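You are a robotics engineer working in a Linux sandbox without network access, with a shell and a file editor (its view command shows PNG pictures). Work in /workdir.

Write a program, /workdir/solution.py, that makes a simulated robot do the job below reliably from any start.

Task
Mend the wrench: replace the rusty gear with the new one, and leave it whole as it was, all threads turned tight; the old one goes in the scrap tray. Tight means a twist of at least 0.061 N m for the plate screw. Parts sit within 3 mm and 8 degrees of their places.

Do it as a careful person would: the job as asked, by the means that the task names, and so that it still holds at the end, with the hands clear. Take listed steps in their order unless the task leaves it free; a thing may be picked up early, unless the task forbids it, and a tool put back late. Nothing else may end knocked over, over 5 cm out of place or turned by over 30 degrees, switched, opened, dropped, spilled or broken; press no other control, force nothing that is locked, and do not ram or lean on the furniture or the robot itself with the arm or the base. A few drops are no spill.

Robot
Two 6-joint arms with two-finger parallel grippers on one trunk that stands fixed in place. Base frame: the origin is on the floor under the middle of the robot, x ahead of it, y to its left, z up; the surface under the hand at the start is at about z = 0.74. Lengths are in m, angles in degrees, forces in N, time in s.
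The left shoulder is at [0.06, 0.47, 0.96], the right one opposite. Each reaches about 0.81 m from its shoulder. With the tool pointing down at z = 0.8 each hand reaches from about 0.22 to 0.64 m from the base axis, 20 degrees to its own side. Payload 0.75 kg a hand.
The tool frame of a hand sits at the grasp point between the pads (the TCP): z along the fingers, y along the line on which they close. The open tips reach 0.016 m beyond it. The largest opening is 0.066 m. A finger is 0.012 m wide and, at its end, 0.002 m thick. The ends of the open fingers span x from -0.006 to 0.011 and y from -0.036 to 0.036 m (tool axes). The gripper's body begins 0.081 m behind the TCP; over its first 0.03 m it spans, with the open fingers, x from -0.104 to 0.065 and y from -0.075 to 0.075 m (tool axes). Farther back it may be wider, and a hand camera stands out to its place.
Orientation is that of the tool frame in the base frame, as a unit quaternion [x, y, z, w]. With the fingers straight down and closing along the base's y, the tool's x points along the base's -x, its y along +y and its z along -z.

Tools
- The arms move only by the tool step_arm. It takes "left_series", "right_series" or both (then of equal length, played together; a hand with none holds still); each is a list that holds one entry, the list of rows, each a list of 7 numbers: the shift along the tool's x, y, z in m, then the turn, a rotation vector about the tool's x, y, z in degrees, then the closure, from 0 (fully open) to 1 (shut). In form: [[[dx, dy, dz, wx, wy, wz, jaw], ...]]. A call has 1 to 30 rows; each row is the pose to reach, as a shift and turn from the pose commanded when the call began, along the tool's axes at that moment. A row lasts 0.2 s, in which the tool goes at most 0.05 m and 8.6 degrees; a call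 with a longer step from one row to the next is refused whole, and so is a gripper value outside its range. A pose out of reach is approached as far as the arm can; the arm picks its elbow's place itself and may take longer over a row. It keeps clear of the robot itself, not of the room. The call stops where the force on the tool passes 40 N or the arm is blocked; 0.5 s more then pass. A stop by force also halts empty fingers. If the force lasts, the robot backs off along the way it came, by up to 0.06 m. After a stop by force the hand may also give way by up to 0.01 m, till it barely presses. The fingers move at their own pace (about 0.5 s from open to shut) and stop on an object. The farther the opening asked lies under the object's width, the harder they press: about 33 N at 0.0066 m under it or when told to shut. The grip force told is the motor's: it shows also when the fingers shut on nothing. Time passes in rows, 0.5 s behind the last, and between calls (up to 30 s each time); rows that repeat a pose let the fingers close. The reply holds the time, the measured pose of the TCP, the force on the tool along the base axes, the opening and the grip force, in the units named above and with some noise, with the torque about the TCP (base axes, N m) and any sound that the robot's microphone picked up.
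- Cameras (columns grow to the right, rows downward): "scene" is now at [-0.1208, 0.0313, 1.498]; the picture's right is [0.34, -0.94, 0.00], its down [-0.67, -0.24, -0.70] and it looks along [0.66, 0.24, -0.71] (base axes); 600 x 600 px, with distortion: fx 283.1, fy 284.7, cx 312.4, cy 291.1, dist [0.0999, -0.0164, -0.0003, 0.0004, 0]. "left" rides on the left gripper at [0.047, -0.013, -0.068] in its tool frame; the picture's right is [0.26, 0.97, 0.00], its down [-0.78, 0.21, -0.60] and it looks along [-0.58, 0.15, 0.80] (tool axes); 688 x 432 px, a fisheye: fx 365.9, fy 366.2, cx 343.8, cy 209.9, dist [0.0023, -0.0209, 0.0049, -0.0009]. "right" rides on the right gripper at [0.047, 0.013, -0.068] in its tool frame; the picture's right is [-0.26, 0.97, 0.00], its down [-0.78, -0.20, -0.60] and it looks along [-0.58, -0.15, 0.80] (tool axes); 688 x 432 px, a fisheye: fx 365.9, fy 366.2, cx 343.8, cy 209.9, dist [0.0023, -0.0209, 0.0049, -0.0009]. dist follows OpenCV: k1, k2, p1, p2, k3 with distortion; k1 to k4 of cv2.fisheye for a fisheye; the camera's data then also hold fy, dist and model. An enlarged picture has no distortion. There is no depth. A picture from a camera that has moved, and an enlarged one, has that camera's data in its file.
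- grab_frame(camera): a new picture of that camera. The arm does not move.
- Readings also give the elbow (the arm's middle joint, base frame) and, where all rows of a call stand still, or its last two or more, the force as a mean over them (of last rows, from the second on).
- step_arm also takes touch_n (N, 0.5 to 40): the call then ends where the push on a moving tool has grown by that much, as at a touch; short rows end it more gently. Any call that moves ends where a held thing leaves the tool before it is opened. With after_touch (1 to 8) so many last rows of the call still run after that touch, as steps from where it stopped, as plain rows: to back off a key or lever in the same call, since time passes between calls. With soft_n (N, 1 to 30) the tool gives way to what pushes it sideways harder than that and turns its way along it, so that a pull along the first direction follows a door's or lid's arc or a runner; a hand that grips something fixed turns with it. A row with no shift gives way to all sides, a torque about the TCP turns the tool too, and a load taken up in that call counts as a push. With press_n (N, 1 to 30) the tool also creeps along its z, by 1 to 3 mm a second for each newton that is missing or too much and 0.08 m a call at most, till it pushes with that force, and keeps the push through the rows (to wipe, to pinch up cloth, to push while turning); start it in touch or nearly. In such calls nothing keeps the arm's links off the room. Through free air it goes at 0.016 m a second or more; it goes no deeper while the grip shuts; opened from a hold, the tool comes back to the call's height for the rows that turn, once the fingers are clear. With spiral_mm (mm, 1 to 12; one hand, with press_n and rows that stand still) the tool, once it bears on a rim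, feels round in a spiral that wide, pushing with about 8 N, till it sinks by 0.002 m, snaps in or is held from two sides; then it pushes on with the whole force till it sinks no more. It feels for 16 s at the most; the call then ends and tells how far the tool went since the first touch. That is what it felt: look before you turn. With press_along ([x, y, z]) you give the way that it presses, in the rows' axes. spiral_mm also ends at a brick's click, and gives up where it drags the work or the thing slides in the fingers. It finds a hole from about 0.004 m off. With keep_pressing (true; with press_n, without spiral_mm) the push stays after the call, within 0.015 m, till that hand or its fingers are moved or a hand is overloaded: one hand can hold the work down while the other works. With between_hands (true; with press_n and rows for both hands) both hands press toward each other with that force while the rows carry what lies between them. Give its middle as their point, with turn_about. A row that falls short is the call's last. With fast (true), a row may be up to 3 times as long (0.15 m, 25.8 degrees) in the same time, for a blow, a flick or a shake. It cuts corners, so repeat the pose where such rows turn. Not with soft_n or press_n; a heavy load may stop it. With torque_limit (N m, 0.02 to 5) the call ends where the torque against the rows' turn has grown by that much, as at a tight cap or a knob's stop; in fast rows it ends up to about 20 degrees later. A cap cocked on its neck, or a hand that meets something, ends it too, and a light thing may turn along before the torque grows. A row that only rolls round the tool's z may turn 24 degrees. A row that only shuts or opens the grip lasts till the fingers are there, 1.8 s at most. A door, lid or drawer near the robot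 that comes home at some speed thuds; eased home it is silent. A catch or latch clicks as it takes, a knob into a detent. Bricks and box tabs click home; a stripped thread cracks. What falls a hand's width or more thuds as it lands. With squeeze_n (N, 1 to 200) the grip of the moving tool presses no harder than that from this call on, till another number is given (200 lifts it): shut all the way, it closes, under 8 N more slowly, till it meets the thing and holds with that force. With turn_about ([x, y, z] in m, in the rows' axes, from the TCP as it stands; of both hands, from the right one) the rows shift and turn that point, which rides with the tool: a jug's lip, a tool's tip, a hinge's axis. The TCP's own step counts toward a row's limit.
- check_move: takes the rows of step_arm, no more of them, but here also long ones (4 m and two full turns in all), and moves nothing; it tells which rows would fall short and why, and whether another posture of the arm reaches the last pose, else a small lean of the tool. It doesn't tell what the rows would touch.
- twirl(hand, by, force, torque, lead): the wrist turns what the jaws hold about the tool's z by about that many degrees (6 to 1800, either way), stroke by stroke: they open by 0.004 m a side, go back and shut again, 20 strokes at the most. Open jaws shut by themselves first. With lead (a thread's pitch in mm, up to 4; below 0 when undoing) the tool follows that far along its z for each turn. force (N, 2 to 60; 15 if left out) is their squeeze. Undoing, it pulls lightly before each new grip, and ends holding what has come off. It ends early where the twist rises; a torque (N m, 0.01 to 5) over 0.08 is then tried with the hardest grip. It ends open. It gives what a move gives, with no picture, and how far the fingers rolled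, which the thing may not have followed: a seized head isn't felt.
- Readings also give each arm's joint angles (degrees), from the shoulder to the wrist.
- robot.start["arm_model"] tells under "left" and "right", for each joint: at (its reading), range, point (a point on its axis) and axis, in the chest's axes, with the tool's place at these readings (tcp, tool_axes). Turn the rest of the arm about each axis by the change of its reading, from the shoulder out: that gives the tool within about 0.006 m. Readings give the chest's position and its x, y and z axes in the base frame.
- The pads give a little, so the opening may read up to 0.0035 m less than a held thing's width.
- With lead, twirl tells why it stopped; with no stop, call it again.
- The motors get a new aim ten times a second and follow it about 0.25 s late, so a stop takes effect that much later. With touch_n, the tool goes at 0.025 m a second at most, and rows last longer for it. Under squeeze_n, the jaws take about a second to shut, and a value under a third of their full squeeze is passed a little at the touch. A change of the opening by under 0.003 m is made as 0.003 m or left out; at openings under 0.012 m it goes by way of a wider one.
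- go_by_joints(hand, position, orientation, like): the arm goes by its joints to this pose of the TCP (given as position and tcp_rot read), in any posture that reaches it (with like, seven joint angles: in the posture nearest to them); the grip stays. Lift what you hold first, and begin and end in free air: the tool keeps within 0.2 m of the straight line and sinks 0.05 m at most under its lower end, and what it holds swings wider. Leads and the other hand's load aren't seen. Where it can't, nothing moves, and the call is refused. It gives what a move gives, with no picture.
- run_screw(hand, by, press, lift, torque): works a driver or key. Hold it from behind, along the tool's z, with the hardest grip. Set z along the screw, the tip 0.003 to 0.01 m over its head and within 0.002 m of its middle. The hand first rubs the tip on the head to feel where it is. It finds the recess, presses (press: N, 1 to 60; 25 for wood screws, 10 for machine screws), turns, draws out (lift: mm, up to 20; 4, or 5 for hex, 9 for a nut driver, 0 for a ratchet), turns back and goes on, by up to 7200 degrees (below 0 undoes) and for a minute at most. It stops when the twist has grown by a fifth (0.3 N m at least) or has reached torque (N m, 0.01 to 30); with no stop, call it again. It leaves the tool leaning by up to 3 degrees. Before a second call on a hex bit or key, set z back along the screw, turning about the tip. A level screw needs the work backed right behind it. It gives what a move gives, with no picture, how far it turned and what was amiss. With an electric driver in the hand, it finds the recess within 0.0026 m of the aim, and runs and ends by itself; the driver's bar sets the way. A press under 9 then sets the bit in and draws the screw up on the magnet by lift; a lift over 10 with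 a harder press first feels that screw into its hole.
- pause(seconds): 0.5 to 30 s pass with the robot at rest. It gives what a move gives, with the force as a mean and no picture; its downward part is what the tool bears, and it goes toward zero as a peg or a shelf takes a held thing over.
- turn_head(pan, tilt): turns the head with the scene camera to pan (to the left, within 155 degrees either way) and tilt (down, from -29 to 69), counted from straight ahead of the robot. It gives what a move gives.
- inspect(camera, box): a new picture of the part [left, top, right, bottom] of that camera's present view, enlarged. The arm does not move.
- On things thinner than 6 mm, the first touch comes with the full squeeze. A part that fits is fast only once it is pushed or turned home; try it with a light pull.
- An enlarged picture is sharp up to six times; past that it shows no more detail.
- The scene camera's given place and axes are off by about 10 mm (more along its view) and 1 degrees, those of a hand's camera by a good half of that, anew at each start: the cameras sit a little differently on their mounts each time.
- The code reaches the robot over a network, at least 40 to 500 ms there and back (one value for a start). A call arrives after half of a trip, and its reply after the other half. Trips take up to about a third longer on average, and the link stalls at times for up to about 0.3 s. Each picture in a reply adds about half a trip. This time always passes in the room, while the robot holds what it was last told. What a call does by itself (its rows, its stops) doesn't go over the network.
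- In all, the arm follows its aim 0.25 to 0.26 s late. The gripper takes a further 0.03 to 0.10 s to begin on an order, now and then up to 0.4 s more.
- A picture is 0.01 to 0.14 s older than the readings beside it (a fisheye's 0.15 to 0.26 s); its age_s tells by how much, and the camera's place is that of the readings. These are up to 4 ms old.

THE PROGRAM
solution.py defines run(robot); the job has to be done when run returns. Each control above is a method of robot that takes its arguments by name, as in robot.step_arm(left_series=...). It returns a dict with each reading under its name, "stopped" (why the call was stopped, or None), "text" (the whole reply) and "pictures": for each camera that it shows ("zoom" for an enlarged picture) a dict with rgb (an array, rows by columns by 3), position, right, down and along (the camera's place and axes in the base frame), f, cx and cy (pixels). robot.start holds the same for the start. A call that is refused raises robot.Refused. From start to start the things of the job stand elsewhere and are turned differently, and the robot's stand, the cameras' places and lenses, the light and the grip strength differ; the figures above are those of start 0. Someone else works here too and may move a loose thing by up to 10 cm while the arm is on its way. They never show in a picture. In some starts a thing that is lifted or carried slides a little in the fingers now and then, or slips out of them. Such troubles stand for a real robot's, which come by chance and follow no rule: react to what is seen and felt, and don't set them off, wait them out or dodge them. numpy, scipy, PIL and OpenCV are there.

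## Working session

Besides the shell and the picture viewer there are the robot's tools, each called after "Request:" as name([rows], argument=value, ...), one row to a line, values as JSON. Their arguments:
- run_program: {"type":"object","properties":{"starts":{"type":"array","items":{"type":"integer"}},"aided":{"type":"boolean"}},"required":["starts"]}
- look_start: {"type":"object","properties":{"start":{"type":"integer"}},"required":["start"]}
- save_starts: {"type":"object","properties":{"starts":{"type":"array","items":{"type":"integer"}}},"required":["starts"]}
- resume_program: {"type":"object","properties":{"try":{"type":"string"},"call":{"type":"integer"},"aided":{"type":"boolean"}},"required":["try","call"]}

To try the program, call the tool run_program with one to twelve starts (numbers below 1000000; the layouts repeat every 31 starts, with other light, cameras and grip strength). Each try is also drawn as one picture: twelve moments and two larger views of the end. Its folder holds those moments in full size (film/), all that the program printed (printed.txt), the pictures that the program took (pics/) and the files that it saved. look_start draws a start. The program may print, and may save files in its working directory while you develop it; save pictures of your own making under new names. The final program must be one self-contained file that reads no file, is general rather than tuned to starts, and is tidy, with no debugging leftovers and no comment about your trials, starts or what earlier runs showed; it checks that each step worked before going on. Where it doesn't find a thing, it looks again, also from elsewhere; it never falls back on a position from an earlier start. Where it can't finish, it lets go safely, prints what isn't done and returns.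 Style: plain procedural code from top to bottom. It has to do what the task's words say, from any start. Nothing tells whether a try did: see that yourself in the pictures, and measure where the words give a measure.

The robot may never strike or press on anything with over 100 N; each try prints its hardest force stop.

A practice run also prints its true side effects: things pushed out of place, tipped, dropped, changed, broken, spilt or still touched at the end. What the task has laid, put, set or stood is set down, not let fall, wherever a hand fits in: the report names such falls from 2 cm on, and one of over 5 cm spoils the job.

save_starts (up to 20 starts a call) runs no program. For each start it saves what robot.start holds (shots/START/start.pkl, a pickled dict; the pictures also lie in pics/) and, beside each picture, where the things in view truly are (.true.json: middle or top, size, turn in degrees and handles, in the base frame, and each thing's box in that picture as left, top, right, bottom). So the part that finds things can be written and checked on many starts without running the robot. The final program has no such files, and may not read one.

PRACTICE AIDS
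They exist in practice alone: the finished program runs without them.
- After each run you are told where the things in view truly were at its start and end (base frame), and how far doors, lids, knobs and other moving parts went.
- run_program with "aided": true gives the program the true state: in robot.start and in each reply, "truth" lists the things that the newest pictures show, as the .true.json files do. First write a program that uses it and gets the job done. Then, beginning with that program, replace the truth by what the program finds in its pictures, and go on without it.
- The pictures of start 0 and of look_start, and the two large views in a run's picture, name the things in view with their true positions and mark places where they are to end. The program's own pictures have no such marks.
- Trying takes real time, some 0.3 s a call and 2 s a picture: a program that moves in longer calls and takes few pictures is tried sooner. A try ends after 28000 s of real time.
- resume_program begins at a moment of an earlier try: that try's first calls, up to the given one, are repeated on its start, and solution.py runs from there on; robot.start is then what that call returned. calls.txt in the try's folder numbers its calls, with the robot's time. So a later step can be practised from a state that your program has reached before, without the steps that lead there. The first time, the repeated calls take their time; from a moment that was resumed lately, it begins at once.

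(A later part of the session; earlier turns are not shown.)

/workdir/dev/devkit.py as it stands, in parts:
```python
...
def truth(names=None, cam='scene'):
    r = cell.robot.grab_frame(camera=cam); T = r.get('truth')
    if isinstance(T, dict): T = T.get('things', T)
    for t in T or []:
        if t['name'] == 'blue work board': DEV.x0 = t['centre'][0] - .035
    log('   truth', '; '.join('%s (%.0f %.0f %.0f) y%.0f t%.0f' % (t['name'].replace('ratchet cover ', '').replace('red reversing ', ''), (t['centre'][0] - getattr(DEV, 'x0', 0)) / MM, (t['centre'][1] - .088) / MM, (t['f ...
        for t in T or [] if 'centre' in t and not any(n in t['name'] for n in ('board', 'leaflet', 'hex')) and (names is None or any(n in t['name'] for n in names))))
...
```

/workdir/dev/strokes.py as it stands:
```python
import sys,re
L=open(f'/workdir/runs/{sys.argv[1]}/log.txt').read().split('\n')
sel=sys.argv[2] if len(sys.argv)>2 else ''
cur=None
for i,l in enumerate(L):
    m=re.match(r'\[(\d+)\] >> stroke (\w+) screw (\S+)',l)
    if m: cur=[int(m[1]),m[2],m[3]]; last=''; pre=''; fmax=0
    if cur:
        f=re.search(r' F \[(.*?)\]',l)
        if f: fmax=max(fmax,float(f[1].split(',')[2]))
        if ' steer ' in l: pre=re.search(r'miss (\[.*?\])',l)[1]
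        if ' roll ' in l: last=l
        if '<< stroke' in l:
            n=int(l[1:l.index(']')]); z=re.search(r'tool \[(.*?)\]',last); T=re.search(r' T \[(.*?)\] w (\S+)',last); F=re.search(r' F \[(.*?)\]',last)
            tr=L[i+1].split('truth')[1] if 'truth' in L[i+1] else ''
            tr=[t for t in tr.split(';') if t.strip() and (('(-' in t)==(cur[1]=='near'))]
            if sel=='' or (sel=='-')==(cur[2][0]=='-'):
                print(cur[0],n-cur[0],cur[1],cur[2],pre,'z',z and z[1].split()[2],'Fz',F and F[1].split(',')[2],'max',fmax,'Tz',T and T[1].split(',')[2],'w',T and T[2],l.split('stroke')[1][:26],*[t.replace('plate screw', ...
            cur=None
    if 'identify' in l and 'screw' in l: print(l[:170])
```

```bash
cd /workdir; sed -n '/^\[731\] >> drive_home/,/^\[811\] << drive/p' runs/032_start39/log.txt | cut -c1-215; sed -n 392,412p runs/032_start40/log.txt | cut -c1-215
```

```text
[731] >> drive_home near screw 
[731] >> stroke near screw 255 {'torque_limit': 0.04}
[732] glide miss [-0.5  0.7  0.6] t 1351.8 tool [-10.57 -48.81  85.36  -0.32  -0.24  33.1 ] lag [ 0.14 -0.87  0.3   0.08  0.04 -0.71] F [8.1, -9.7, -2.4] T [0.07, 0.06, 0.09] w 0.0156 0.1
[733] glide miss [ 0.8 -0.6  3.1] t 1353.3 tool [-11.84 -47.64  70.83   0.17   0.07  32.7 ] lag [ 0.08  0.61  0.31  0.12 -0.27 -0.45] F [-0.6, 1.6, 2.4] T [0.01, 0.01, 0.08] w 0.0156 0.1
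[734] steer miss [  0.4  -0.3 -11.7] t 1354.7 tool [-11.39 -47.99  61.63   0.3    0.09  32.6 ] lag [ 0.06  0.66  0.37  0.05 -0.34  0.03] F [0.93, -1.28, 2.78] T [0.03, 0.11, -0.06] w 0.0156 0.1
[735] steer miss [-0.3  0.2 -5.7] t 1356.2 tool [-10.71 -48.46  55.63   0.27   0.03  32.6 ] lag [ 0.06  0.59  0.48  0.08 -0.19  0.14] F [1.16, -1.07, 3.07] T [0.04, 0.12, -0.01] w 0.0156 0.2
[736] steer miss [ 0.2 -0.2 -2.7] t 1357.6 tool [-11.23 -48.05  52.62   0.22   0.02  32.7 ] lag [0.04 0.72 0.21 0.1  0.08 0.17] F [1.22, -1.46, 3.01] T [0.06, 0.11, -0.01] w 0.0156 0.1
[737] steer miss [ 0.2 -0.4  0.1] t 1359.2 tool [-11.26 -47.88  49.82   0.33   0.05  33.  ] lag [ 0.01  0.65  0.27  0.14 -0.26 -0.07] F [-0.12, 1.03, 3.32] T [0.05, 0.08, -0.06] w 0.0156 0.1
[738] step_arm STOP stopped in row 3 (left hand): the torque grew by the amount asked; the commanded pose is now the measured one []
[738] roll t 1360.7 tool [-11.15 -48.47  50.03   0.19  -0.02  28.  ] lag [ 0.01 -0.01  0.02 -0.03 -0.02  0.04] F [0.7, 0.1, 0.7] T [-0.07, 0.01, -0.02] w 0.0068 29.7
[739] set_jaws t 1362.3 tool [-11.06 -47.55  50.02   0.48  -0.05  29.  ] lag [ 0.   -0.02  0.03  0.19 -0.24 -1.05] F [-2.97, 4.53, 0.08] T [-0.08, 0.02, -0.09] w 0.0156 0.1
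[739] << stroke inf
[739] >> stroke near screw 255 {'torque_limit': 0.04}
[740] steer miss [ 0.9 -0.9  1.5] t 1363.7 tool [-11.82 -47.47  53.42   0.39   0.12  29.7 ] lag [-0.02 -0.99 -0.    0.06 -0.06 -0.89] F [5.06, -6.8, -3.75] T [0.02, 0.05, -0.09] w 0.0156 0.0
[741] steer miss [ 0.5  0.2 -1.6] t 1365.3 tool [-11.43 -48.53  56.53   0.03   0.01  29.8 ] lag [-0.03 -1.05  0.03 -0.06 -0.09 -1.12] F [5.07, -7.75, -3.92] T [-0.08, -0.01, 0.04] w 0.0156 0.0
[742] roll t 1366.7 tool [-11.41 -48.55  56.54   0.04  -0.03  32.8 ] lag [-0.04 -1.05  0.02 -0.02 -0.07 -0.92] F [5.2, -7.0, -4.1] T [0.06, 0.08, -0.08] w 0.0156 0.2
[743] steer miss [ 0.   0.7 -4.2] t 1368.3 tool [-11.06 -48.85  54.13   0.01  -0.06  33.5 ] lag [-0.06  0.58  0.09 -0.04 -0.08 -1.12] F [-1.22, 1.82, 2.1] T [-0.03, 0.05, -0.12] w 0.0156 0.0
[744] steer miss [ 0.2 -0.2 -1.9] t 1369.7 tool [-11.27 -48.03  51.82   0.29   0.02  33.5 ] lag [-0.08  0.57  0.14  0.05 -0.23 -1.29] F [-2.01, 3.18, 2.34] T [0.02, 0.13, 0.03] w 0.0156 0.1
[745] steer miss [ 0.4 -0.2  0.7] t 1371.2 tool [-11.46 -48.07  49.22   0.34   0.07  33.5 ] lag [-0.12  0.47  0.19  0.06 -0.24 -1.45] F [-2.33, 2.85, 2.15] T [0.07, 0.11, 0.08] w 0.0156 0.1
[746] step_arm STOP stopped in row 12 (left hand): the held thing left the tool; the commanded pose is now the measured one []
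[746] roll t 1376.4 tool [ -6.36 -46.55  49.24   0.09  -0.25 161.6 ] lag [ 0.   -0.01  0.01 -0.01 -0.02 -0.02] F [0.8, -1.2, 2.4] T [0.13, -0.01, 0.05] w 0.0 23.6
[747] set_jaws t 1377.8 tool [ -4.24 -45.93  50.04   0.02  -0.48 161.5 ] lag [0.17 0.06 0.06 0.16 0.07 0.13] F [1.3, -0.23, 0.55] T [0.14, 0.0, -0.05] w 0.0161 0.2
[747] << drive_home 0
[747] >> drive_home far screw 
[747] >> stroke far screw 255 {'torque_limit': 0.04}
[748] glide miss [ 1.2 -0.7  0.6] t 1379.4 tool [ -5.35 -45.27  85.37   0.02  -0.3  161.6 ] lag [ 0.18 -0.76 -0.95  0.01  0.5   0.04] F [0.0, -0.2, -4.6] T [-0.08, -0.07, -0.1] w 0.0161 0.0
[750] glide miss [ 0.5 -1.7  3.7] t 1388.0 tool [ 12.54 -46.59  82.35   0.37   0.52  35.5 ] lag [-0.22  0.53 -0.57 -0.07  0.21  0.3 ] F [-8.6, 10.6, 1.0] T [-0.1, -0.05, -0.11] w 0.0161 0.0
[751] glide miss [-0.6 -2.2  5.2] t 1389.5 tool [ 13.59 -46.2   68.75   0.57   0.21  35.3 ] lag [ 0.15  0.34  0.69  0.   -0.38 -0.22] F [1.6, -2.2, 3.4] T [0.06, 0.1, 0.1] w 0.0161 0.1
[752] steer miss [  0.4  -3.  -15.7] t 1391.0 tool [ 12.57 -45.38  65.56   0.55   0.34  35.4 ] lag [ 0.2   0.26  0.18  0.27  0.02 -0.44] F [2.09, -2.47, 1.48] T [0.12, 0.03, 0.07] w 0.0161 0.1
[753] steer miss [  0.1  -0.1 -15.7] t 1392.5 tool [ 12.86 -48.02  65.58  -0.18   0.19  35.3 ] lag [ 0.23  0.29  0.13  0.02 -0.05 -0.33] F [1.28, -1.17, 1.9] T [0.05, 0.12, 0.04] w 0.0161 0.1
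[754] steer miss [ 0.3  0.1 -7.7] t 1393.9 tool [ 12.7  -48.26  57.57  -0.12   0.16  35.2 ] lag [ 0.21  0.77 -0.06  0.02  0.17 -0.37] F [1.91, -0.72, 3.13] T [0.05, 0.1, 0.06] w 0.0161 0.1
[755] steer miss [ 0.7 -0.7 -2.7] t 1395.3 tool [ 12.37 -47.56  52.64   0.15   0.36  35.2 ] lag [ 0.25  0.65 -0.04 -0.07 -0.16 -0.32] F [-1.31, 1.43, 3.0] T [0.06, 0.11, 0.13] w 0.0161 0.2
[756] steer miss [ 0.6 -0.6  0.5] t 1396.8 tool [ 12.46 -47.69  49.43   0.18   0.38  35.2 ] lag [ 0.27  0.54  0.01 -0.08 -0.25 -0.35] F [-2.38, 3.15, 2.68] T [0.07, 0.07, 0.11] w 0.0161 0.1
[757] roll t 1402.5 tool [ 11.51 -49.08  48.82   0.2    0.22 140.  ] lag [ 0.05  0.43  0.09  0.07 -0.14 -0.4 ] F [-1.2, 1.8, 1.3] T [0.06, -0.06, 0.08] w 0.0068 29.7
[758] set_jaws t 1403.8 tool [ 11.32 -49.29  48.82   0.13   0.28 139.7 ] lag [ 0.05  0.44  0.09 -0.03 -0.12 -0.1 ] F [-1.8, 1.83, 2.04] T [0.11, -0.03, 0.1] w 0.0159 0.1
[758] << stroke 0.08
[758] >> stroke far screw 255 {'torque_limit': 0.04}
[759] steer miss [-0.4  0.1 -1.9] t 1405.3 tool [ 10.28 -48.16  56.83   0.16   0.31 139.6 ] lag [ 0.08 -0.81 -0.    0.03  0.13 -0.17] F [7.11, -9.3, -3.64] T [0.08, 0.09, 0.12] w 0.0159 0.1
[760] roll t 1408.8 tool [  9.51 -47.76  56.54   0.3    0.45  34.6 ] lag [ 0.04 -0.82 -0.06  0.    0.    0.31] F [4.6, -4.7, -2.7] T [0.03, 0.09, -0.06] w 0.0159 0.0
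[761] steer miss [ 0.6  1.2 -6.9] t 1410.2 tool [ 12.26 -49.38  56.83  -0.14  -0.26  34.9 ] lag [-0.01 -0.81 -0.01 -0.2   0.04  0.1 ] F [1.41, -2.2, -2.36] T [0.08, 0.07, 0.02] w 0.0159 0.0
[762] steer miss [ 1.8 -1.4 -1.3] t 1411.6 tool [ 11.2  -47.01  51.16   0.6    0.15  34.9 ] lag [-0.05  0.33 -0.06 -0.11 -0.35  0.12] F [-5.8, 7.67, 1.46] T [0.1, 0.02, 0.01] w 0.0159 0.0
[763] steer miss [ 0.9  0.3 -0.2] t 1413.2 tool [ 11.96 -48.53  50.09   0.19  -0.08  34.9 ] lag [-0.12  0.35 -0.06 -0.17 -0.22  0.15] F [-4.57, 5.55, 1.78] T [0.07, -0.02, -0.14] w 0.0159 0.1
[764] step_arm STOP stopped in row 4 (left hand): the torque grew by the amount asked; the commanded pose is now the measured one []
[764] roll t 1415.1 tool [ 12.63 -49.24  50.05   0.07  -0.34   2.2 ] lag [ 0.01  0.01 -0.03 -0.03  0.02  0.02] F [-2.7, 4.4, 1.6] T [-0.13, -0.04, -0.03] w 0.0065 29.9
[765] set_jaws t 1416.3 tool [ 13.24 -49.88  50.17  -0.2   -0.42   3.  ] lag [ 0.06  0.03 -0.03 -0.13  0.27 -0.68] F [2.35, -2.62, -0.26] T [0.16, 0.04, 0.0] w 0.0164 0.1
[765] << stroke inf
[765] >> stroke far screw 255 {'torque_limit': 0.04}
[766] steer miss [ 2.9 -2.9  3.6] t 1417.8 tool [ 10.49 -46.58  51.35   0.75   0.33   3.1 ] lag [ 0.   -1.17 -0.14 -0.06 -0.38 -0.27] F [1.36, -1.87, -4.59] T [-0.03, -0.1, -0.12] w 0.0164 0.0
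[767] steer miss [ 1.  -0.7 -2.8] t 1419.3 tool [ 12.17 -48.59  57.74   0.08  -0.28   3.2 ] lag [-0.06 -1.02 -0.26  0.01 -0.29 -0.46] F [2.25, -2.51, -4.52] T [0.06, 0.12, -0.06] w 0.0164 0.0
[768] roll t 1421.0 tool [ 12.75 -49.48  58.85  -0.2   -0.42  34.9 ] lag [-0.05 -0.91 -0.24 -0.04 -0.1  -0.37] F [2.6, -3.9, -3.7] T [0.04, 0.12, -0.1] w 0.0164 0.0
[769] steer miss [ 1.1  0.  -4. ] t 1422.5 tool [ 11.78 -48.31  53.92   0.23  -0.11  35.1 ] lag [-0.13  0.53 -0.28 -0.11 -0.14 -0.29] F [-6.06, 8.01, 1.55] T [-0.02, 0.03, -0.07] w 0.0164 0.0
[770] steer miss [ 0.6  0.1 -1.8] t 1424.0 tool [ 12.24 -48.32  51.71   0.24  -0.12  35.1 ] lag [-0.16  0.54 -0.24 -0.13 -0.26 -0.27] F [-5.85, 7.46, 2.07] T [0.03, 0.06, -0.03] w 0.0164 0.1
[771] steer miss [0.7 0.3 0.3] t 1425.5 tool [ 12.15 -48.54  49.6    0.22  -0.12  35.1 ] lag [-0.23  0.52 -0.26 -0.1  -0.15 -0.32] F [-5.53, 7.21, 2.33] T [0.07, 0.08, -0.02] w 0.0164 0.0
[772] step_arm STOP stopped in row 7 (left hand): the torque grew by the amount asked; the commanded pose is now the measured one []
[772] roll t 1428.7 tool [ 11.94 -49.77  49.83   0.03  -0.17 -54.3 ] lag [-0.01 -0.02  0.04  0.03 -0.05 -0.02] F [-3.2, 4.4, -1.8] T [-0.1, -0.06, -0.05] w 0.0065 29.6
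[773] set_jaws t 1429.8 tool [ 12.26 -50.31  49.84  -0.16  -0.25 -53.4 ] lag [ 0.   -0.01  0.02 -0.04  0.17 -0.83] F [-0.12, -0.27, 0.56] T [0.11, 0.06, 0.02] w 0.0164 0.1
[773] << stroke inf
[774] steer miss [ 0.7 -0.7  3.9] t 1431.2 tool [ 11.57 -49.67  53.91  -0.    -0.15 -53.2 ] lag [-0.02 -1.03 -0.01  0.01  0.17 -0.5 ] F [3.49, -4.09, -4.25] T [-0.14, -0.05, -0.09] w 0.0164 0.0
[775] steer miss [-0.9  1.  -3.5] t 1432.8 tool [ 13.02 -51.19  61.29  -0.62  -0.67 -52.9 ] lag [-0.02 -0.83 -0.1   0.03  0.43 -0.84] F [6.27, -8.2, -3.33] T [-0.03, 0.02, -0.08] w 0.0164 0.1
[776] roll t 1434.8 tool [ 12.37 -51.22  61.57  -0.59  -0.5   34.6 ] lag [-0.03 -0.83 -0.05 -0.1   0.25 -0.49] F [3.9, -4.6, -3.0] T [-0.07, -0.08, -0.09] w 0.0164 0.1
[777] roll t 1436.3 tool [ 12.67 -50.92  61.57  -0.51  -0.58  15.5 ] lag [-0.03 -0.83 -0.06  0.02  0.24 -1.39] F [5.0, -7.0, -3.5] T [0.01, 0.08, 0.15] w 0.0164 0.0
[778] roll t 1438.2 tool [ 12.96 -50.44  61.37  -0.39  -0.64  -4.4 ] lag [-0.02 -0.84 -0.07  0.15  0.21 -1.55] F [3.5, -4.7, -2.8] T [-0.05, -0.02, 0.12] w 0.0164 0.1
[779] roll t 1439.6 tool [ 11.8  -50.36  61.62  -0.4   -0.3  -24.8 ] lag [-0.01 -0.8  -0.1  -0.15 -0.   -1.03] F [2.3, -3.4, -3.3] T [-0.04, -0.1, 0.09] w 0.0164 0.0
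[780] roll t 1441.1 tool [ 11.92 -50.17  61.65  -0.31  -0.37 -44.7 ] lag [-0.03 -0.81 -0.07 -0.04 -0.05 -1.25] F [1.5, -1.5, -3.0] T [-0.05, -0.08, 0.09] w 0.0164 0.1
[781] roll t 1442.6 tool [ 12.22 -50.67  61.65  -0.47  -0.42 -64.6 ] lag [-0.01 -0.81 -0.07 -0.1   0.11 -1.27] F [2.9, -4.8, -4.2] T [-0.08, -0.06, 0.08] w 0.0164 0.1
[781] >> stroke far screw 80 0.0504 
[782] roll t 1445.0 tool [ 12.66 -50.91  61.53  -0.53  -0.56  64.5 ] lag [-0.02 -0.82 -0.07 -0.01  0.25 -0.82] F [4.5, -7.3, -3.3] T [0.02, 0.06, -0.08] w 0.0164 0.0
[783] steer miss [  0.4   2.3 -11.1] t 1446.5 tool [ 11.66 -49.77  61.51  -0.18  -0.25  65.  ] lag [-0.1  -0.86 -0.   -0.28  0.49 -0.34] F [6.46, -8.82, -3.62] T [-0.06, -0.08, -0.11] w 0.0164 0.1
[784] steer miss [  0.4   1.1 -11.2] t 1448.0 tool [ 11.68 -48.68  61.61   0.15  -0.28  65.1 ] lag [-0.18 -0.88  0.05 -0.13  0.35 -0.48] F [5.87, -7.35, -3.64] T [-0.03, 0.09, -0.07] w 0.0164 0.1
[785] steer miss [ 0.9  0.4 -5.7] t 1449.5 tool [ 11.17 -48.1   56.1    0.42  -0.08  65.1 ] lag [-0.27  0.6   0.09 -0.15  0.17 -0.48] F [-1.55, 1.83, 2.56] T [0.04, 0.13, -0.09] w 0.0164 0.0
[786] steer miss [-0.3  0.6 -3.5] t 1451.0 tool [ 12.38 -48.23  53.9    0.27  -0.18  65.1 ] lag [-0.26  0.62  0.19 -0.19  0.25 -0.47] F [-0.29, 0.16, 2.65] T [0.07, 0.11, -0.06] w 0.0164 0.0
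[787] steer miss [-0.3  0.1 -1.2] t 1452.5 tool [ 12.44 -47.71  51.59   0.42  -0.1   65.2 ] lag [-0.28  0.58  0.31 -0.02  0.17 -0.59] F [0.12, -0.33, 2.87] T [0.04, 0.1, -0.09] w 0.0164 0.2
[788] steer miss [ 0.3 -0.5  0.8] t 1454.0 tool [ 11.84 -47.11  49.59   0.4   -0.07  65.2 ] lag [-0.31  0.64  0.02  0.04  0.45 -0.74] F [1.94, -2.51, 2.5] T [0.1, 0.09, -0.08] w 0.0164 0.0
[789] roll t 1456.3 tool [ 13.64 -49.62  50.13  -0.47  -0.16 -13.4 ] lag [-0.15  0.58  0.24 -0.46  1.04 -1.7 ] F [-1.9, 2.0, 0.6] T [-0.17, -0.19, 0.23] w 0.007 30.2
[790] set_jaws t 1457.5 tool [ 12.65 -47.69  50.26   0.03   0.21 -14.  ] lag [-0.11  0.6   0.24 -0.45  0.41 -1.1 ] F [-0.56, -0.66, 1.92] T [-0.08, -0.04, 0.14] w 0.0159 0.0
[790] << stroke 0.23
[790] >> stroke far screw 80 0.0504 
[791] steer miss [ 0.6 -2.7  1.6] t 1459.0 tool [ 12.67 -47.15  53.77   0.11   0.17 -14.  ] lag [-0.06 -1.07  0.06 -0.03  0.13 -0.95] F [4.97, -6.7, -3.73] T [-0.07, -0.09, -0.01] w 0.0159 0.1
[792] steer miss [ 0.  -2.1 -1.5] t 1460.5 tool [ 13.18 -47.67  56.9   -0.11  -0.   -14.  ] lag [ 0.   -1.04 -0.11  0.04  0.01 -1.04] F [3.53, -4.98, -3.95] T [0.01, 0.06, -0.01] w 0.0159 0.1
[793] roll t 1462.6 tool [ 13.47 -49.16  58.83  -0.55  -0.19  65.1 ] lag [-0.02 -0.81 -0.14 -0.08  0.28 -0.8 ] F [4.4, -6.8, -3.1] T [-0.07, 0.0, -0.08] w 0.0159 0.1
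[794] steer miss [-1.5  0.6 -8.7] t 1464.1 tool [ 13.59 -48.09  59.12  -0.25  -0.24  65.  ] lag [-0.   -0.78 -0.14  0.05  0.6  -0.71] F [5.36, -6.79, -3.59] T [-0.13, -0.03, -0.06] w 0.0159 0.1
[795] steer miss [-1.6  0.7 -9.2] t 1465.6 tool [ 13.69 -48.17  59.6   -0.28  -0.26  65.  ] lag [ 0.03 -0.75 -0.11  0.09  0.69 -0.71] F [8.58, -10.43, -3.24] T [0.01, 0.05, -0.08] w 0.0159 0.1
[796] steer miss [-0.6 -0.9 -9.1] t 1467.2 tool [ 12.71 -46.68  59.46   0.11   0.06  65.3 ] lag [ 0.08 -0.76 -0.11  0.12  0.37 -0.97] F [6.78, -8.59, -2.96] T [0.07, -0.01, -0.14] w 0.0159 0.1
[797] steer miss [-0.2 -0.6 -7. ] t 1468.7 tool [ 12.38 -46.95  57.44   0.09   0.17  65.3 ] lag [ 0.11  0.71 -0.06  0.1   0.08 -1.05] F [-1.93, 3.21, 2.26] T [0.14, 0.01, -0.05] w 0.0159 0.1
[798] steer miss [-1.5  0.9 -4.9] t 1470.1 tool [ 13.63 -48.34  55.31  -0.26  -0.12  65.4 ] lag [ 0.15  0.81  0.03  0.13  0.54 -1.16] F [1.0, -1.0, 2.64] T [0.13, 0.04, 0.0] w 0.0159 0.0
[799] steer miss [ 0.   0.2 -2.6] t 1471.5 tool [ 12.16 -47.7   53.05  -0.15   0.31  65.3 ] lag [ 0.2   0.89 -0.07 -0.13  0.51 -1.  ] F [1.53, -1.72, 3.21] T [0.1, 0.05, 0.05] w 0.0159 0.0
[800] steer miss [-0.   0.6 -0. ] t 1473.0 tool [ 12.24 -48.09  50.44  -0.18   0.29  65.3 ] lag [ 0.23  0.84  0.   -0.16  0.49 -1.04] F [0.96, -1.14, 3.13] T [0.15, 0.06, 0.05] w 0.0159 0.0
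[801] roll t 1475.3 tool [ 11.85 -49.16  50.28  -0.17   0.33 -14.3 ] lag [ 0.13  0.67  0.29 -0.18  0.34 -1.55] F [-5.8, 7.6, 3.5] T [-0.13, -0.16, 0.18] w 0.007 30.2
[802] set_jaws t 1477.7 tool [ 11.94 -49.76  50.05  -0.34   0.32 -14.4 ] lag [ 0.14  0.64  0.31 -0.29  0.49 -1.48] F [1.6, -2.82, 0.09] T [0.14, 0.02, 0.01] w 0.0159 0.1
[802] << stroke 0.18
[802] >> stroke far screw 80 0.0504 
[803] steer miss [ 1.5 -1.7  0.6] t 1479.1 tool [ 11.84 -48.21  54.77   0.01   0.26 -14.5 ] lag [ 0.16 -0.92  0.14 -0.18  0.29 -1.28] F [7.17, -8.89, -3.59] T [0.02, 0.09, 0.09] w 0.0159 0.2
[804] steer miss [ 0.4 -1.8 -0.9] t 1480.7 tool [ 12.8  -48.03  56.3    0.05  -0.08 -14.6 ] lag [ 0.16 -0.95 -0.04  0.1   0.24 -1.28] F [6.57, -8.02, -3.72] T [0.01, 0.07, 0.07] w 0.0159 0.1
[805] roll t 1482.7 tool [ 12.49 -48.69  56.78  -0.1   -0.01  64.6 ] lag [ 0.15 -0.92  0.   -0.06  0.24 -0.62] F [4.6, -6.7, -3.7] T [-0.01, 0.0, -0.09] w 0.0159 0.1
[806] steer miss [ 0.1  0.5 -4.6] t 1484.2 tool [ 12.08 -48.09  55.     0.11   0.13  64.9 ] lag [ 0.14  0.66  0.09 -0.18  0.23 -0.8 ] F [-0.69, 1.35, 1.92] T [-0.01, 0.03, -0.02] w 0.0159 0.1
[807] steer miss [-0.4  0.9 -3.4] t 1485.7 tool [ 12.53 -48.47  53.79  -0.05   0.01  64.9 ] lag [ 0.14  0.79  0.11 -0.2   0.45 -0.72] F [1.21, -1.14, 3.09] T [0.0, 0.07, -0.02] w 0.0159 0.1
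[808] steer miss [-0.1  0.4 -1. ] t 1487.2 tool [ 12.24 -47.93  51.38  -0.09  -0.02  64.9 ] lag [ 0.15  0.96 -0.2  -0.21  0.81 -0.66] F [1.53, -1.3, 3.06] T [0.06, 0.12, -0.03] w 0.0159 0.0
[809] steer miss [0.2 0.1 1.7] t 1488.7 tool [ 11.92 -47.69  48.66   0.05   0.1   65.  ] lag [ 0.14  0.76 -0.16 -0.22  0.59 -0.66] F [-0.4, 0.33, 2.81] T [0.05, 0.11, 0.0] w 0.0159 0.0
[810] roll t 1491.0 tool [ 12.82 -49.63  48.71  -0.19  -0.03 -14.2 ] lag [ 0.11  0.52  0.3  -0.27  0.63 -1.51] F [-4.0, 4.0, 1.3] T [-0.18, -0.12, 0.22] w 0.0073 29.8
[811] set_jaws t 1493.1 tool [ 13.12 -50.13  48.72  -0.37  -0.09 -14.2 ] lag [ 0.13  0.52  0.29 -0.33  0.81 -1.44] F [1.93, -3.04, 0.28] T [0.13, 0.04, 0.03] w 0.0161 0.0
[811] << stroke 0.22
[811] << drive_home 0.11400000000000002
[329] steer miss [-0.7 -0.6 -4. ] t 515.6 tool [-79.4  146.46  32.7   -3.9    0.07 -89.8 ] lag [ 0.49  0.08  1.28  1.06 -0.65 -0.68] F [4.08, -0.39, 8.21] T [0.21, 0.01, -0.09] w 0.0343 32.8
[330] steer miss [-0.7 -0.5 -7. ] t 516.9 tool [-79.46 146.44  32.66  -4.27  -0.19 -89.8 ] lag [ 0.54  0.8   1.08  1.01 -0.67 -0.6 ] F [2.9, 0.92, 14.35] T [0.28, 0.38, 0.02] w 0.0343 33.2
[330] << set_down False
[330] >> set_down plate  
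[331] glide miss [-0.5  3.6 -1.8] t 518.5 tool [-79.16 143.06 101.07  -4.77  -0.73 -90.  ] lag [ 0.11 -1.15 -0.39  0.47  0.29 -0.09] F [-0.1, 0.6, -6.3] T [-0.05, -0.07, -0.01] w 0.0343 32.9
[332] glide miss [1.6 1.4 3.2] t 522.2 tool [-90.48  58.62  95.99   0.16   4.62 179.7 ] lag [ 0.33 -0.03 -0.27  0.34  0.14 -0.5 ] F [-4.4, 5.5, -1.1] T [-0.04, -0.01, 0.07] w 0.0343 32.8
[333] glide miss [ -1.5   4.  -19.5] t 523.6 tool [-87.82  56.37  75.16  -0.77   3.54 179.7 ] lag [-0.19  2.54  1.48  0.79 -2.44 -0.55] F [-3.9, 4.0, 36.1] T [1.34, 0.26, 0.25] w 0.0343 33.4
[334] glide miss [ -2.    4.5 -19.6] t 524.8 tool [ -87.33   56.04   75.24   -1.26    3.55 -179.9 ] lag [-0.26  2.64  1.29  0.69 -2.03 -0.44] F [-3.7, 3.6, 35.7] T [1.29, 0.17, 0.11] w 0.0343 32.6
[337] fit 0.2s cam [-0.04  0.31  0.45  0.07  0.1   0.09] board 97%/291 body 100%/56 pawl 10%/4 plate 76%/355 rusty gear 50%/13 near screw 90%/110 far screw 91%/113
[337]      body on None [-0.22  0.33  0.    0.    0.    0.33] sd [0.17 0.37 0.   0.   0.   0.22]
[337]      plate on hand [ -3.43  -0.03 -20.33   2.15   2.65  90.55] sd [0.06 0.05 0.12 0.25 0.18 0.23]
[337]      near screw on plate [-12.15 -51.04   4.     0.     0.     0.  ] sd [0.2  0.22 0.   0.   0.   0.  ]
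[337]      far screw on plate [ 11.84 -50.82   4.     0.     0.     0.  ] sd [0.21 0.24 0.   0.   0.   0.  ]
[338] step_arm STOP stopped in row 3 (left hand): the force on the tool passed its limit at 40 N (the readings are from after the stop); the commanded pose is now the measured one []
[338] steer miss [ -2.8   4.7 -52. ] t 528.2 tool [ -86.42   55.72   76.48   -1.36    3.27 -180.  ] lag [ 0.01 -0.    0.   -0.03 -0.01 -0.01] F [-5.98, 4.2, 38.93] T [0.2, 0.06, -0.02] w 0.0343 33.0
[339] steer miss [ -0.5   2.3 -55.9] t 529.4 tool [-88.53  57.94  76.43  -0.68   3.85 179.7 ] lag [ 0.07 -0.2   0.31 -0.5   0.11 -0.  ] F [1.31, -2.49, -0.36] T [-0.12, -0.05, 0.17] w 0.0343 32.7
[340] steer miss [ -0.1   1.4 -55.8] t 530.6 tool [-89.03  58.74  76.33  -0.38   3.67 179.3 ] lag [ 0.   -0.3   0.46 -0.28  0.12  0.07] F [4.39, -5.86, 0.45] T [-0.11, -0.1, 0.02] w 0.0343 33.1
[341] steer miss [  0.1   1.  -55.8] t 531.9 tool [-89.24  59.16  76.34  -0.39   3.59 179.3 ] lag [ 0.03 -0.34  0.53 -0.49  0.13  0.37] F [5.33, -7.1, 1.34] T [0.15, 0.02, 0.02] w 0.0343 33.0
[342] steer miss [  0.1   0.9 -55.8] t 533.1 tool [-89.24  59.25  76.33  -0.38   3.59 179.3 ] lag [ 0.08 -0.44  0.7  -0.59 -0.    0.49] F [5.51, -7.26, 1.36] T [0.12, 0.02, 0.05] w 0.0343 32.8
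[343] steer miss [ -0.1   1.2 -58.5] t 534.4 tool [-89.11  58.99  75.98  -0.42   3.36 179.2 ] lag [ 0.03  1.56  0.9  -0.44 -0.71  0.35] F [-0.75, 0.81, 17.95] T [0.42, 0.1, 0.01] w 0.0343 33.1
[343] << set_down False
```

```bash
cd /workdir; python3 dev/strokes.py 030_start1 + | grep -v identify | cut -c1-200; python3 dev/strokes.py 030_start5 + | grep -v identify | cut -c1-200; grep -l "truth.*plate screw" runs/0*/log.txt | while read f; do echo $f $(grep -c "truth.*plate screw" $f); done
```

```text
489 11 near 255 [0.  0.5 0. ] z 48.76 Fz  6.3 max 6.3 Tz  0.11 w 0.007  (True, None)   (-12 -49 24) y-114 t0
501 10 near 255 [-0.7  1.   0.1] z 49.08 Fz  4.9 max 4.9 Tz  0.06 w 0.0072  (True, None)   (-12 -50 24) y-3 t0
512 9 near 255 [ 0.6 -0.6 -0.8] z 49.55 Fz  2.6 max 2.6 Tz  0.12 w 0.0072  (True, None)   (-13 -49 23) y96 t0
522 9 near 255 [ 0.2 -0.7  1.6] z 47.98 Fz  3.7 max 3.7 Tz  -0.11 w 0.0069  (True, 'stopped in row 6    (-13 -49 23) y12 t0
532 9 near 255 [ 1.3 -0.5  0.6] z 48.45 Fz  4.0 max 4.0 Tz  0.14 w 0.007  (True, None)   (-13 -49 22) y125 t0
542 8 near 255 [ 0.  -0.9 -0.4] z 49.26 Fz  6.8 max 6.8 Tz  0.07 w 0.0072  (True, None)   (-13 -49 22) y-129 t0
551 9 near 255 [ 0.3 -0.6  1.8] z 47.87 Fz  4.9 max 4.9 Tz  0.11 w 0.007  (True, None)   (-13 -49 21) y-27 t0
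561 7 near 255 [ 0.1 -0.6  0.2] z 48.9 Fz  3.5 max 3.5 Tz  0.06 w 0.0067  (True, None)   (-13 -49 21) y79 t0
569 10 near 255 [-0.1  0.3  0.9] z 48.06 Fz  2.7 max 2.7 Tz  0.12 w 0.007  (True, None)   (-12 -49 20) y-174 t0
580 9 near 255 [0.1 0.  0.1] z 49.94 Fz  -1.0 max 2.44 Tz  -0.01 w 0.0067  (True, 'stopped in row 7    (-12 -49 20) y114 t0
590 11 near 255 [-0.5 -0.2 -0.3] z 50.17 Fz  0.4 max 2.7 Tz  0.1 w 0.0035  (False, None)   (-13 -49 20) y112 t0
602 7 near 255 [ 0.4 -0.6 -0.1] z 50.08 Fz  2.5 max 2.5 Tz  -0.02 w 0.0064  (True, 'stopped in row 4    (-13 -49 20) y112 t0
610 8 near 255 [ 0.8 -0.9  1.8] z 48.01 Fz  0.4 max 2.69 Tz  -0.09 w 0.007  (True, 'stopped in row 2    (-13 -49 20) y112 t0
619 10 near 80 [-0.4  0.5  1.7] z 47.88 Fz  0.6 max 2.56 Tz  0.16 w 0.0067  (True, None)   (-12 -49 20) y112 t0
630 11 near 80 [-0.2  0.4  0.2] z 49.99 Fz  2.3 max 2.94 Tz  0.21 w 0.0062  (True, None)   (-13 -49 20) y111 t0
642 8 near 80 [ 1.  -1.1  1.4] z 48.79 Fz  1.1 max 2.98 Tz  0.16 w 0.0067  (True, None)   (-13 -49 20) y111 t0
651 12 near 80 [-0.5 -0.9  1.4] z 48.3 Fz  1.0 max 2.43 Tz  0.15 w 0.0067  (True, None)   (-13 -49 20) y111 t0
664 11 near 80 [-0.7  0.6 -0.2] z 49.98 Fz  4.1 max 4.1 Tz  0.23 w 0.0064  (True, None)   (-12 -49 20) y110 t0
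676 10 far 255 [-0.1 -0.7  0.4] z 48.13 Fz  4.6 max 4.6 Tz  0.12 w 0.0069  (True, None)   (11 -49 24) y-107 t0
687 10 far 255 [0.6 0.1 1.7] z 47.96 Fz  1.2 max 2.73 Tz  -0.15 w 0.007  (True, 'stopped in row 10   (11 -49 24) y89 t0
698 12 far 255 [-0.6  0.4 -0.1] z 49.06 Fz  4.1 max 4.1 Tz  0.14 w 0.0069  (True, None)   (12 -49 23) y-161 t0
711 7 far 255 [ 0.  -0.4  0.1] z 49.16 Fz  3.5 max 3.5 Tz  0.12 w 0.0069  (True, None)   (12 -49 23) y-48 t0
719 7 far 255 [ 0.7 -0.4  0.8] z 48.55 Fz  2.1 max 2.32 Tz  0.13 w 0.0072  (True, None)   (12 -49 22) y65 t0
727 13 far 255 [-0.8  0.2  0.3] z 48.55 Fz  2.5 max 2.59 Tz  0.14 w 0.0072  (True, None)   (12 -49 22) y169 t0
741 11 far 255 [-0.4  0.4  1.8] z 47.93 Fz  7.3 max 7.3 Tz  0.08 w 0.007  (True, None)   (12 -50 21) y-88 t0
753 7 far 255 [-0.  -0.4  0.3] z 48.84 Fz  5.3 max 5.3 Tz  0.14 w 0.0067  (True, None)   (12 -49 20) y18 t0
761 10 far 255 [-0.1  0.2  0.4] z 48.84 Fz  7.2 max 7.2 Tz  0.11 w 0.0067  (True, None)   (12 -49 20) y137 t0
772 9 far 255 [ 0.  -0.2  0.3] z 49.19 Fz  2.2 max 2.2 Tz  -0.11 w 0.0067  (True, 'stopped in row 9    (12 -49 20) y126 t0
782 10 far 255 [0.2 0.4 1.3] z 48.41 Fz  -1.3 max 3.13 Tz  -0.11 w 0.0067  (True, 'stopped in row 4    (12 -49 20) y126 t0
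793 12 far 80 [-0.1 -0.1  1.3] z 48.46 Fz  -0.4 max 2.76 Tz  0.27 w 0.0072  (True, None)   (12 -49 20) y125 t0
806 8 far 80 [-0.8 -0.1 -0.4] z 49.95 Fz  2.4 max 2.86 Tz  0.25 w 0.0067  (True, None)   (12 -49 20) y120 t0
815 10 far 80 [-1.2  0.8  0.1] z 49.88 Fz  4.1 max 4.1 Tz  0.23 w 0.0066  (True, None)   (12 -49 20) y118 t0
826 13 far 80 [0.5 0.6 1. ] z 48.97 Fz  0.4 max 2.89 Tz  0.18 w 0.007  (True, None)   (12 -49 20) y118 t0
840 10 far 80 [-0.2  0.3  0.3] z 49.28 Fz  0.9 max 2.84 Tz  0.22 w 0.007  (True, None)   (12 -49 20) y118 t0
494 12 near 255 [-0.3  0.2  1.2] z 48.4 Fz  4.8 max 4.8 Tz  0.14 w 0.0067  (True, None)   (-12 -50 24) y-99 t0
507 10 near 255 [ 0.2 -0.4  1. ] z 48.21 Fz  4.1 max 4.1 Tz  0.1 w 0.0067  (True, None)   (-12 -50 24) y19 t0
518 9 near 255 [ 0.7 -0.1  0.5] z 48.59 Fz  6.1 max 6.1 Tz  0.14 w 0.007  (True, None)   (-12 -49 23) y134 t0
528 10 near 255 [ 0.2 -0.5  0.3] z 48.6 Fz  4.4 max 4.4 Tz  0.09 w 0.007  (True, None)   (-12 -49 23) y-106 t0
539 10 near 255 [ 0.6 -0.6  1.2] z 48.31 Fz  5.7 max 5.7 Tz  0.09 w 0.007  (True, None)   (-12 -49 22) y15 t0
550 9 near 255 [ 0.3 -0.5  0.7] z 48.26 Fz  4.8 max 4.8 Tz  0.08 w 0.007  (True, None)   (-12 -49 22) y131 t0
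560 10 near 255 [-0.1 -0.7  0.8] z 48.59 Fz  2.3 max 2.3 Tz  -0.12 w 0.0072  (True, 'stopped in row 11   (-12 -49 21) y-71 t0
571 11 near 255 [-0.8 -0.1 -0.4] z 49.31 Fz  6.5 max 6.5 Tz  0.14 w 0.0067  (True, None)   (-12 -50 21) y33 t0
583 9 near 255 [ 0.4 -0.7  1. ] z 48.53 Fz  5.5 max 5.5 Tz  0.06 w 0.0067  (True, None)   (-12 -49 20) y145 t0
593 8 near 255 [-0.3  0.2  0.6] z 49.15 Fz  0.6 max 2.45 Tz  -0.15 w 0.0067  (True, 'stopped in row 7    (-12 -50 20) y129 t0
602 9 near 255 [ 0.7  0.2 -0.2] z 50.59 Fz  1.3 max 2.45 Tz  -0.03 w 0.0064  (True, 'stopped in row 4    (-12 -49 20) y123 t0
612 8 near 80 [1.  0.  1.1] z 48.47 Fz  4.2 max 4.2 Tz  0.18 w 0.007  (True, None)   (-12 -49 20) y122 t0
621 11 near 80 [ 1.2 -0.5  1.2] z 48.6 Fz  0.6 max 3.14 Tz  0.21 w 0.007  (True, None)   (-12 -49 20) y122 t0
633 7 near 80 [ 0.9 -0.6  1.4] z 48.56 Fz  0.0 max 2.17 Tz  0.19 w 0.007  (True, None)   (-12 -49 20) y122 t0
641 9 near 80 [ 0.5 -0.3 -0.3] z 50.37 Fz  1.1 max 2.49 Tz  0.28 w 0.0064  (True, None)   (-12 -49 20) y120 t0
651 10 near 80 [ 0.7 -0.6  1.3] z 48.37 Fz  1.2 max 2.95 Tz  0.16 w 0.0067  (True, None)   (-12 -49 20) y120 t0
662 11 far 255 [ 0.3 -0.1  0.8] z 48.61 Fz  2.5 max 2.78 Tz  0.06 w 0.007  (True, None)   (12 -49 24) y-108 t0
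674 10 far 255 [ 0.5 -0.6  1.4] z 48.41 Fz  3.0 max 3.13 Tz  0.1 w 0.007  (True, None)   (12 -49 24) y13 t0
685 10 far 255 [-0.4 -0.6  1.3] z 48.49 Fz  5.0 max 6.45 Tz  0.09 w 0.007  (True, None)   (12 -49 23) y137 t0
696 8 far 255 [-0.2 -0.1 -0.1] z 49.38 Fz  4.1 max 4.1 Tz  0.07 w 0.007  (True, None)   (12 -50 23) y-107 t0
705 9 far 255 [ 0.4 -0.4  1.1] z 48.39 Fz  2.8 max 2.8 Tz  0.06 w 0.007  (True, None)   (12 -49 22) y12 t0
715 12 far 255 [-0.6  0.2 -0.1] z 48.7 Fz  6.5 max 6.5 Tz  0.12 w 0.0072  (True, None)   (12 -50 22) y118 t0
728 8 far 255 [-0.4 -0.8  1.3] z 48.3 Fz  8.4 max 8.4 Tz  0.09 w 0.007  (True, None)   (12 -50 21) y-141 t0
737 9 far 255 [ 0.5 -1.1  1.3] z 48.6 Fz  5.3 max 5.3 Tz  0.13 w 0.0067  (True, None)   (12 -49 20) y-33 t0
747 10 far 255 [ 1.1 -0.8  1.2] z 48.46 Fz  -0.2 max 2.32 Tz  0.14 w 0.0072  (True, None)   (12 -49 20) y118 t0
758 8 far 255 [ 0.   0.  -0.4] z 49.84 Fz  0.3 max 2.13 Tz  -0.14 w 0.007  (True, 'stopped in row 4    (12 -49 20) y118 t0
767 11 far 255 [-0.1 -0.2  1.3] z 48.51 Fz  -0.2 max 2.63 Tz  -0.12 w 0.007  (True, 'stopped in row 5    (12 -49 20) y118 t0
779 12 far 80 [0.7 0.1 1.5] z 48.66 Fz  0.2 max 2.67 Tz  0.26 w 0.0067  (True, None)   (12 -49 20) y118 t0
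792 11 far 80 [-0.7  0.   0.7] z 48.98 Fz  0.6 max 2.59 Tz  0.18 w 0.0067  (True, None)   (12 -49 20) y117 t0
804 9 far 80 [ 0.7 -0.3  0. ] z 48.7 Fz  2.2 max 2.4 Tz  0.19 w 0.0067  (True, None)   (12 -49 20) y117 t0
814 11 far 80 [0.2 1.1 1.2] z 48.46 Fz  0.9 max 3.16 Tz  0.14 w 0.0067  (True, None)   (12 -49 20) y117 t0
826 10 far 80 [ 0.5 -0.9  1.2] z 48.58 Fz  0.4 max 3.67 Tz  0.18 w 0.0067  (True, None)   (12 -49 20) y116 t0
runs/009_start3/log.txt 2
runs/010_start3/log.txt 4
runs/011_start3/log.txt 8
runs/012_start3/log.txt 54
runs/014_start3/log.txt 4
runs/015_start3/log.txt 2
runs/016_start3/log.txt 32
runs/017_start3/log.txt 56
runs/018_start3/log.txt 4
runs/020_start3/log.txt 76
runs/021_start0/log.txt 34
runs/021_start6/log.txt 30
runs/023_start0/log.txt 7
runs/023_start3/log.txt 7
runs/023_start6/log.txt 4
runs/028_start0/log.txt 3
runs/028_start1/log.txt 2
runs/028_start2/log.txt 3
runs/028_start3/log.txt 3
runs/029_start1/log.txt 1
runs/030_start0/log.txt 3
runs/030_start1/log.txt 42
runs/030_start2/log.txt 4
runs/030_start3/log.txt 6
runs/030_start4/log.txt 3
runs/030_start5/log.txt 40
runs/031_start0/log.txt 1
runs/031_start4/log.txt 1
runs/031_start7/log.txt 1
runs/031_start8/log.txt 1
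```

```bash
cd /workdir; grep -h -i "twirl" runs/0*/log.txt runs/0*/printed.txt 2>/dev/null | cut -c1-330 | head -30; grep -h -A2 "LIMIT" runs/0*/log.txt | grep -v "^--" | cut -c1-130 | sed 's/lag.*//' | head -70
```

```text
[95] twirl STOP the grip shut on nothing ['fingers rolled: 0.0', 'strokes: 1', 'stopped: the grip shut on nothing']
[95] twirl t 191.0 tool [ -7.14 -52.48  55.97  -0.14   1.45 123.77] lag [  0.59  -0.93   2.75  -0.47  -1.42 -32.9 ] F [0.55, -0.43, 1.12] T [0.03, 0.06, -0.01] w 0.0 22.8
[99] twirl STOP the jaws are shut, and hold nothing ['fingers rolled: 0.0', 'strokes: 0', 'stopped: the jaws are shut, and hold nothing']
[99] twirl t 194.9 tool [ -7.14 -52.48  55.97  -0.14   1.45 123.77] lag [  0.59  -0.93   2.75  -0.47  -1.42 -32.9 ] F [0.49, -0.26, 1.07] T [0.06, 0.1, -0.02] w 0.0 22.4
[164] twirl STOP the grip shut on nothing ['fingers rolled: 28.0', 'strokes: 1', 'stopped: the grip shut on nothing']
[164] twirl t 275.0 tool [   7.95  -41.82   49.48    0.61    1.61 -139.5 ] lag [ 0.    0.03 -0.06 -0.01  0.05  0.  ] F [3.36, -3.53, 5.05] T [0.19, 0.13, 0.18] w 0.0295 32.4
[166] twirl STOP the jaws are shut, and hold nothing ['fingers rolled: 0.0', 'strokes: 0', 'stopped: the jaws are shut, and hold nothing']
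[166] twirl t 277.5 tool [   7.97  -41.84   49.55    0.59    1.59 -139.5 ] lag [ 0.    0.05 -0.1  -0.01  0.1   0.  ] F [3.23, -3.31, 4.94] T [0.24, 0.12, 0.12] w 0.0295 32.6
[168] twirl STOP the jaws are shut, and hold nothing ['fingers rolled: 0.0', 'strokes: 0', 'stopped: the jaws are shut, and hold nothing']
[168] twirl t 280.0 tool [   8.11  -41.89   49.57    0.58    1.54 -139.5 ] lag [ 0.01 -0.06  0.11 -0.04 -0.11  0.02] F [3.21, -3.31, 5.0] T [0.16, 0.1, 0.18] w 0.0295 32.7
[171] twirl STOP the grip shut on nothing ['fingers rolled: 0.0', 'strokes: 1', 'stopped: the grip shut on nothing']
[171] twirl t 282.1 tool [ 12.19 -53.08  56.47  -2.91  -2.02 -72.2 ] lag [ 0.    0.   -0.01 -0.01  0.   -0.01] F [-10.16, 10.1, -0.18] T [-0.05, -0.12, 0.01] w 0.0 21.9
[173] twirl STOP the jaws are shut, and hold nothing ['fingers rolled: 0.0', 'strokes: 0', 'stopped: the jaws are shut, and hold nothing']
[173] twirl t 284.8 tool [ 12.19 -53.08  56.47  -2.91  -2.02 -72.2 ] lag [ 0.    0.   -0.01 -0.01  0.   -0.01] F [-10.22, 10.01, -0.11] T [-0.02, -0.1, 0.01] w 0.0 21.6
[175] twirl STOP the jaws are shut, and hold nothing ['fingers rolled: 0.0', 'strokes: 0', 'stopped: the jaws are shut, and hold nothing']
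[175] twirl t 287.6 tool [ 12.19 -53.08  56.47  -2.91  -2.02 -72.2 ] lag [ 0.    0.   -0.01 -0.01  0.   -0.01] F [-10.28, 10.05, -0.26] T [0.01, -0.09, 0.04] w 0.0 21.9
[479] LIMIT 0.07
[480] step_arm  None ['stops so far: 1, the hardest at 47 N']
[480] roll t 880.7 tool [-11.21 -42.29  48.86   3.85   3.63 108.6 ] 
[485] LIMIT 0.09
[486] step_arm  None ['stops so far: 1, the hardest at 47 N']
[486] roll t 894.5 tool [ 12.71 -50.76  55.21  -0.45  -1.09 109.  ] 
[491] LIMIT 0.11
[492] step_arm  None ['stops so far: 1, the hardest at 47 N']
[492] roll t 910.6 tool [ 14.97 -44.45  44.44   0.3    0.11 109.8 ] 
[497] LIMIT 0.14
[498] step_arm  None ['stops so far: 1, the hardest at 47 N']
[498] roll t 925.2 tool [ 12.84 -49.61  51.72  -0.46  -0.24 109.9 ] 
[503] LIMIT 0.18
[504] step_arm  None ['stops so far: 1, the hardest at 47 N']
[504] roll t 939.8 tool [ 10.17 -48.4   49.1    0.06   0.46 109.3 ] 
[509] LIMIT 0.25
[510] step_arm  None ['stops so far: 1, the hardest at 47 N']
[510] roll t 953.2 tool [ 12.01 -50.57  54.22  -0.45  -0.39 109.1 ] 
[621] LIMIT 0.07
[622] roll t 1047.3 tool [  18.1  -121.42   66.62   -6.14   -4.67  109.2 ] 
[623] steer miss [ -2.4   2.9 -12.6] t 1048.8 tool [  15.51 -116.8    61.96   -4.76   -3.92  102.7 ] 
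[627] LIMIT 0.09
[628] roll t 1061.6 tool [  13.03 -111.97   49.72   -3.17   -3.02  109.2 ] 
[629] steer miss [ -1.8   3.8 -12.7] t 1063.2 tool [  14.96 -117.62   61.99   -5.02   -3.78  102.8 ] 
[633] LIMIT 0.11
[634] roll t 1075.7 tool [  15.03 -116.33   54.87   -4.56   -3.65  109.3 ] 
[635] steer miss [-1.   3.2 -8.1] t 1077.5 tool [  14.35 -117.05   57.39   -4.86   -3.5   102.7 ] 
[639] LIMIT 0.14
[640] roll t 1090.7 tool [  13.6  -112.34   48.02   -3.45   -3.23  109.1 ] 
[641] steer miss [ -5.6  11.2 -32.3] t 1092.2 tool [  18.38 -124.14   81.34   -7.37   -5.02  102.5 ] 
[645] LIMIT 0.18
[646] roll t 1104.2 tool [  17.51 -118.55   58.87   -5.19   -4.33  109.2 ] 
[647] steer miss [-0.7  0.8 -1.4] t 1105.8 tool [  14.03 -114.93   50.76   -4.19   -3.38  102.8 ] 
[651] LIMIT 0.25
[652] roll t 1117.7 tool [  18.24 -120.28   67.78   -5.72   -4.56  108.8 ] 
[653] steer miss [ 2.3 -3.5  0.5] t 1119.2 tool [  11.36 -111.1    48.95   -3.03   -2.63  102.7 ] 
[88] UNDO LIMIT 0.03
[89] roll t 121.8 tool [  10.03  -49.71   49.05   -0.13    0.52 -170.5 ] 
[90]    truth plate screw [0.403, 0.038, 0.78] -90.0 0 [0.772, 0.789]
[100] LIMIT .04
[101] roll t 143.6 tool [ 10.67 -49.03  49.66   0.24  -0.11 150.2 ] 
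[102]    truth plate screw [0.402, 0.038, 0.78] -90.0 0 [0.772, 0.789]
[108] LIMIT .04
[109] roll t 160.7 tool [ 14.37 -47.64  53.01  -0.1   -0.91 150.9 ] 
[110]    truth plate screw [0.403, 0.038, 0.78] -90.0 0 [0.772, 0.789]
[116] LIMIT .04
[117] step_arm STOP stopped in row 5 (left hand): the torque grew by the amount asked; the commanded pose is now the measured one 
[117] roll t 173.7 tool [ 13.41 -47.14  48.83  -0.19  -0.31  51.  ] 
[124] LIMIT 0.06
[125] roll t 185.8 tool [ 12.56 -49.13  47.85  -0.59   0.11  -9.3 ] 
[126]    truth plate screw [0.403, 0.039, 0.78] -90.0 0 [0.772, 0.789]
[132] LIMIT 0.08
[133] step_arm STOP stopped in row 4 (left hand): the torque grew by the amount asked; the commanded pose is now the measured one 
[133] roll t 196.3 tool [ 11.32 -47.25  50.71  -0.11  -0.27  98.9 ] 
[140] LIMIT 0.1
[141] step_arm STOP stopped in row 7 (left hand): the held thing left the tool; the commanded pose is now the measured one []
[141] roll t 207.6 tool [  6.52 -53.15  49.63  -0.72   0.21  -5.6 ] 
[148] LIMIT 0.13
[149] roll t 219.7 tool [ 15.75 -49.48  51.34  -0.71  -0.84  -9.2 ] 
[150]    truth plate screw [0.403, 0.039, 0.78] -90.0 0 [0.772, 0.789]
[154] LIMIT 0.17
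[155] roll t 229.1 tool [ 15.36 -49.37  49.16  -1.1   -0.45  -8.8 ] 
[156]    truth plate screw [0.403, 0.039, 0.78] -90.0 0 [0.772, 0.789]
[95] UNDO LIMIT 0.03
[96] roll t 144.0 tool [  12.16  -48.95   51.05   -1.94   -2.07 -167.3 ] 
[97]    truth plate screw [0.452, 0.038, 0.78] -90.0 0 [0.772, 0.789]
[108] LIMIT .04
[109] roll t 169.2 tool [  8.52 -47.62  48.33  -1.43  -1.1  153.3 ] 
[110]    truth plate screw [0.453, 0.039, 0.78] -90.0 0 [0.772, 0.789]
[116] LIMIT .04
```

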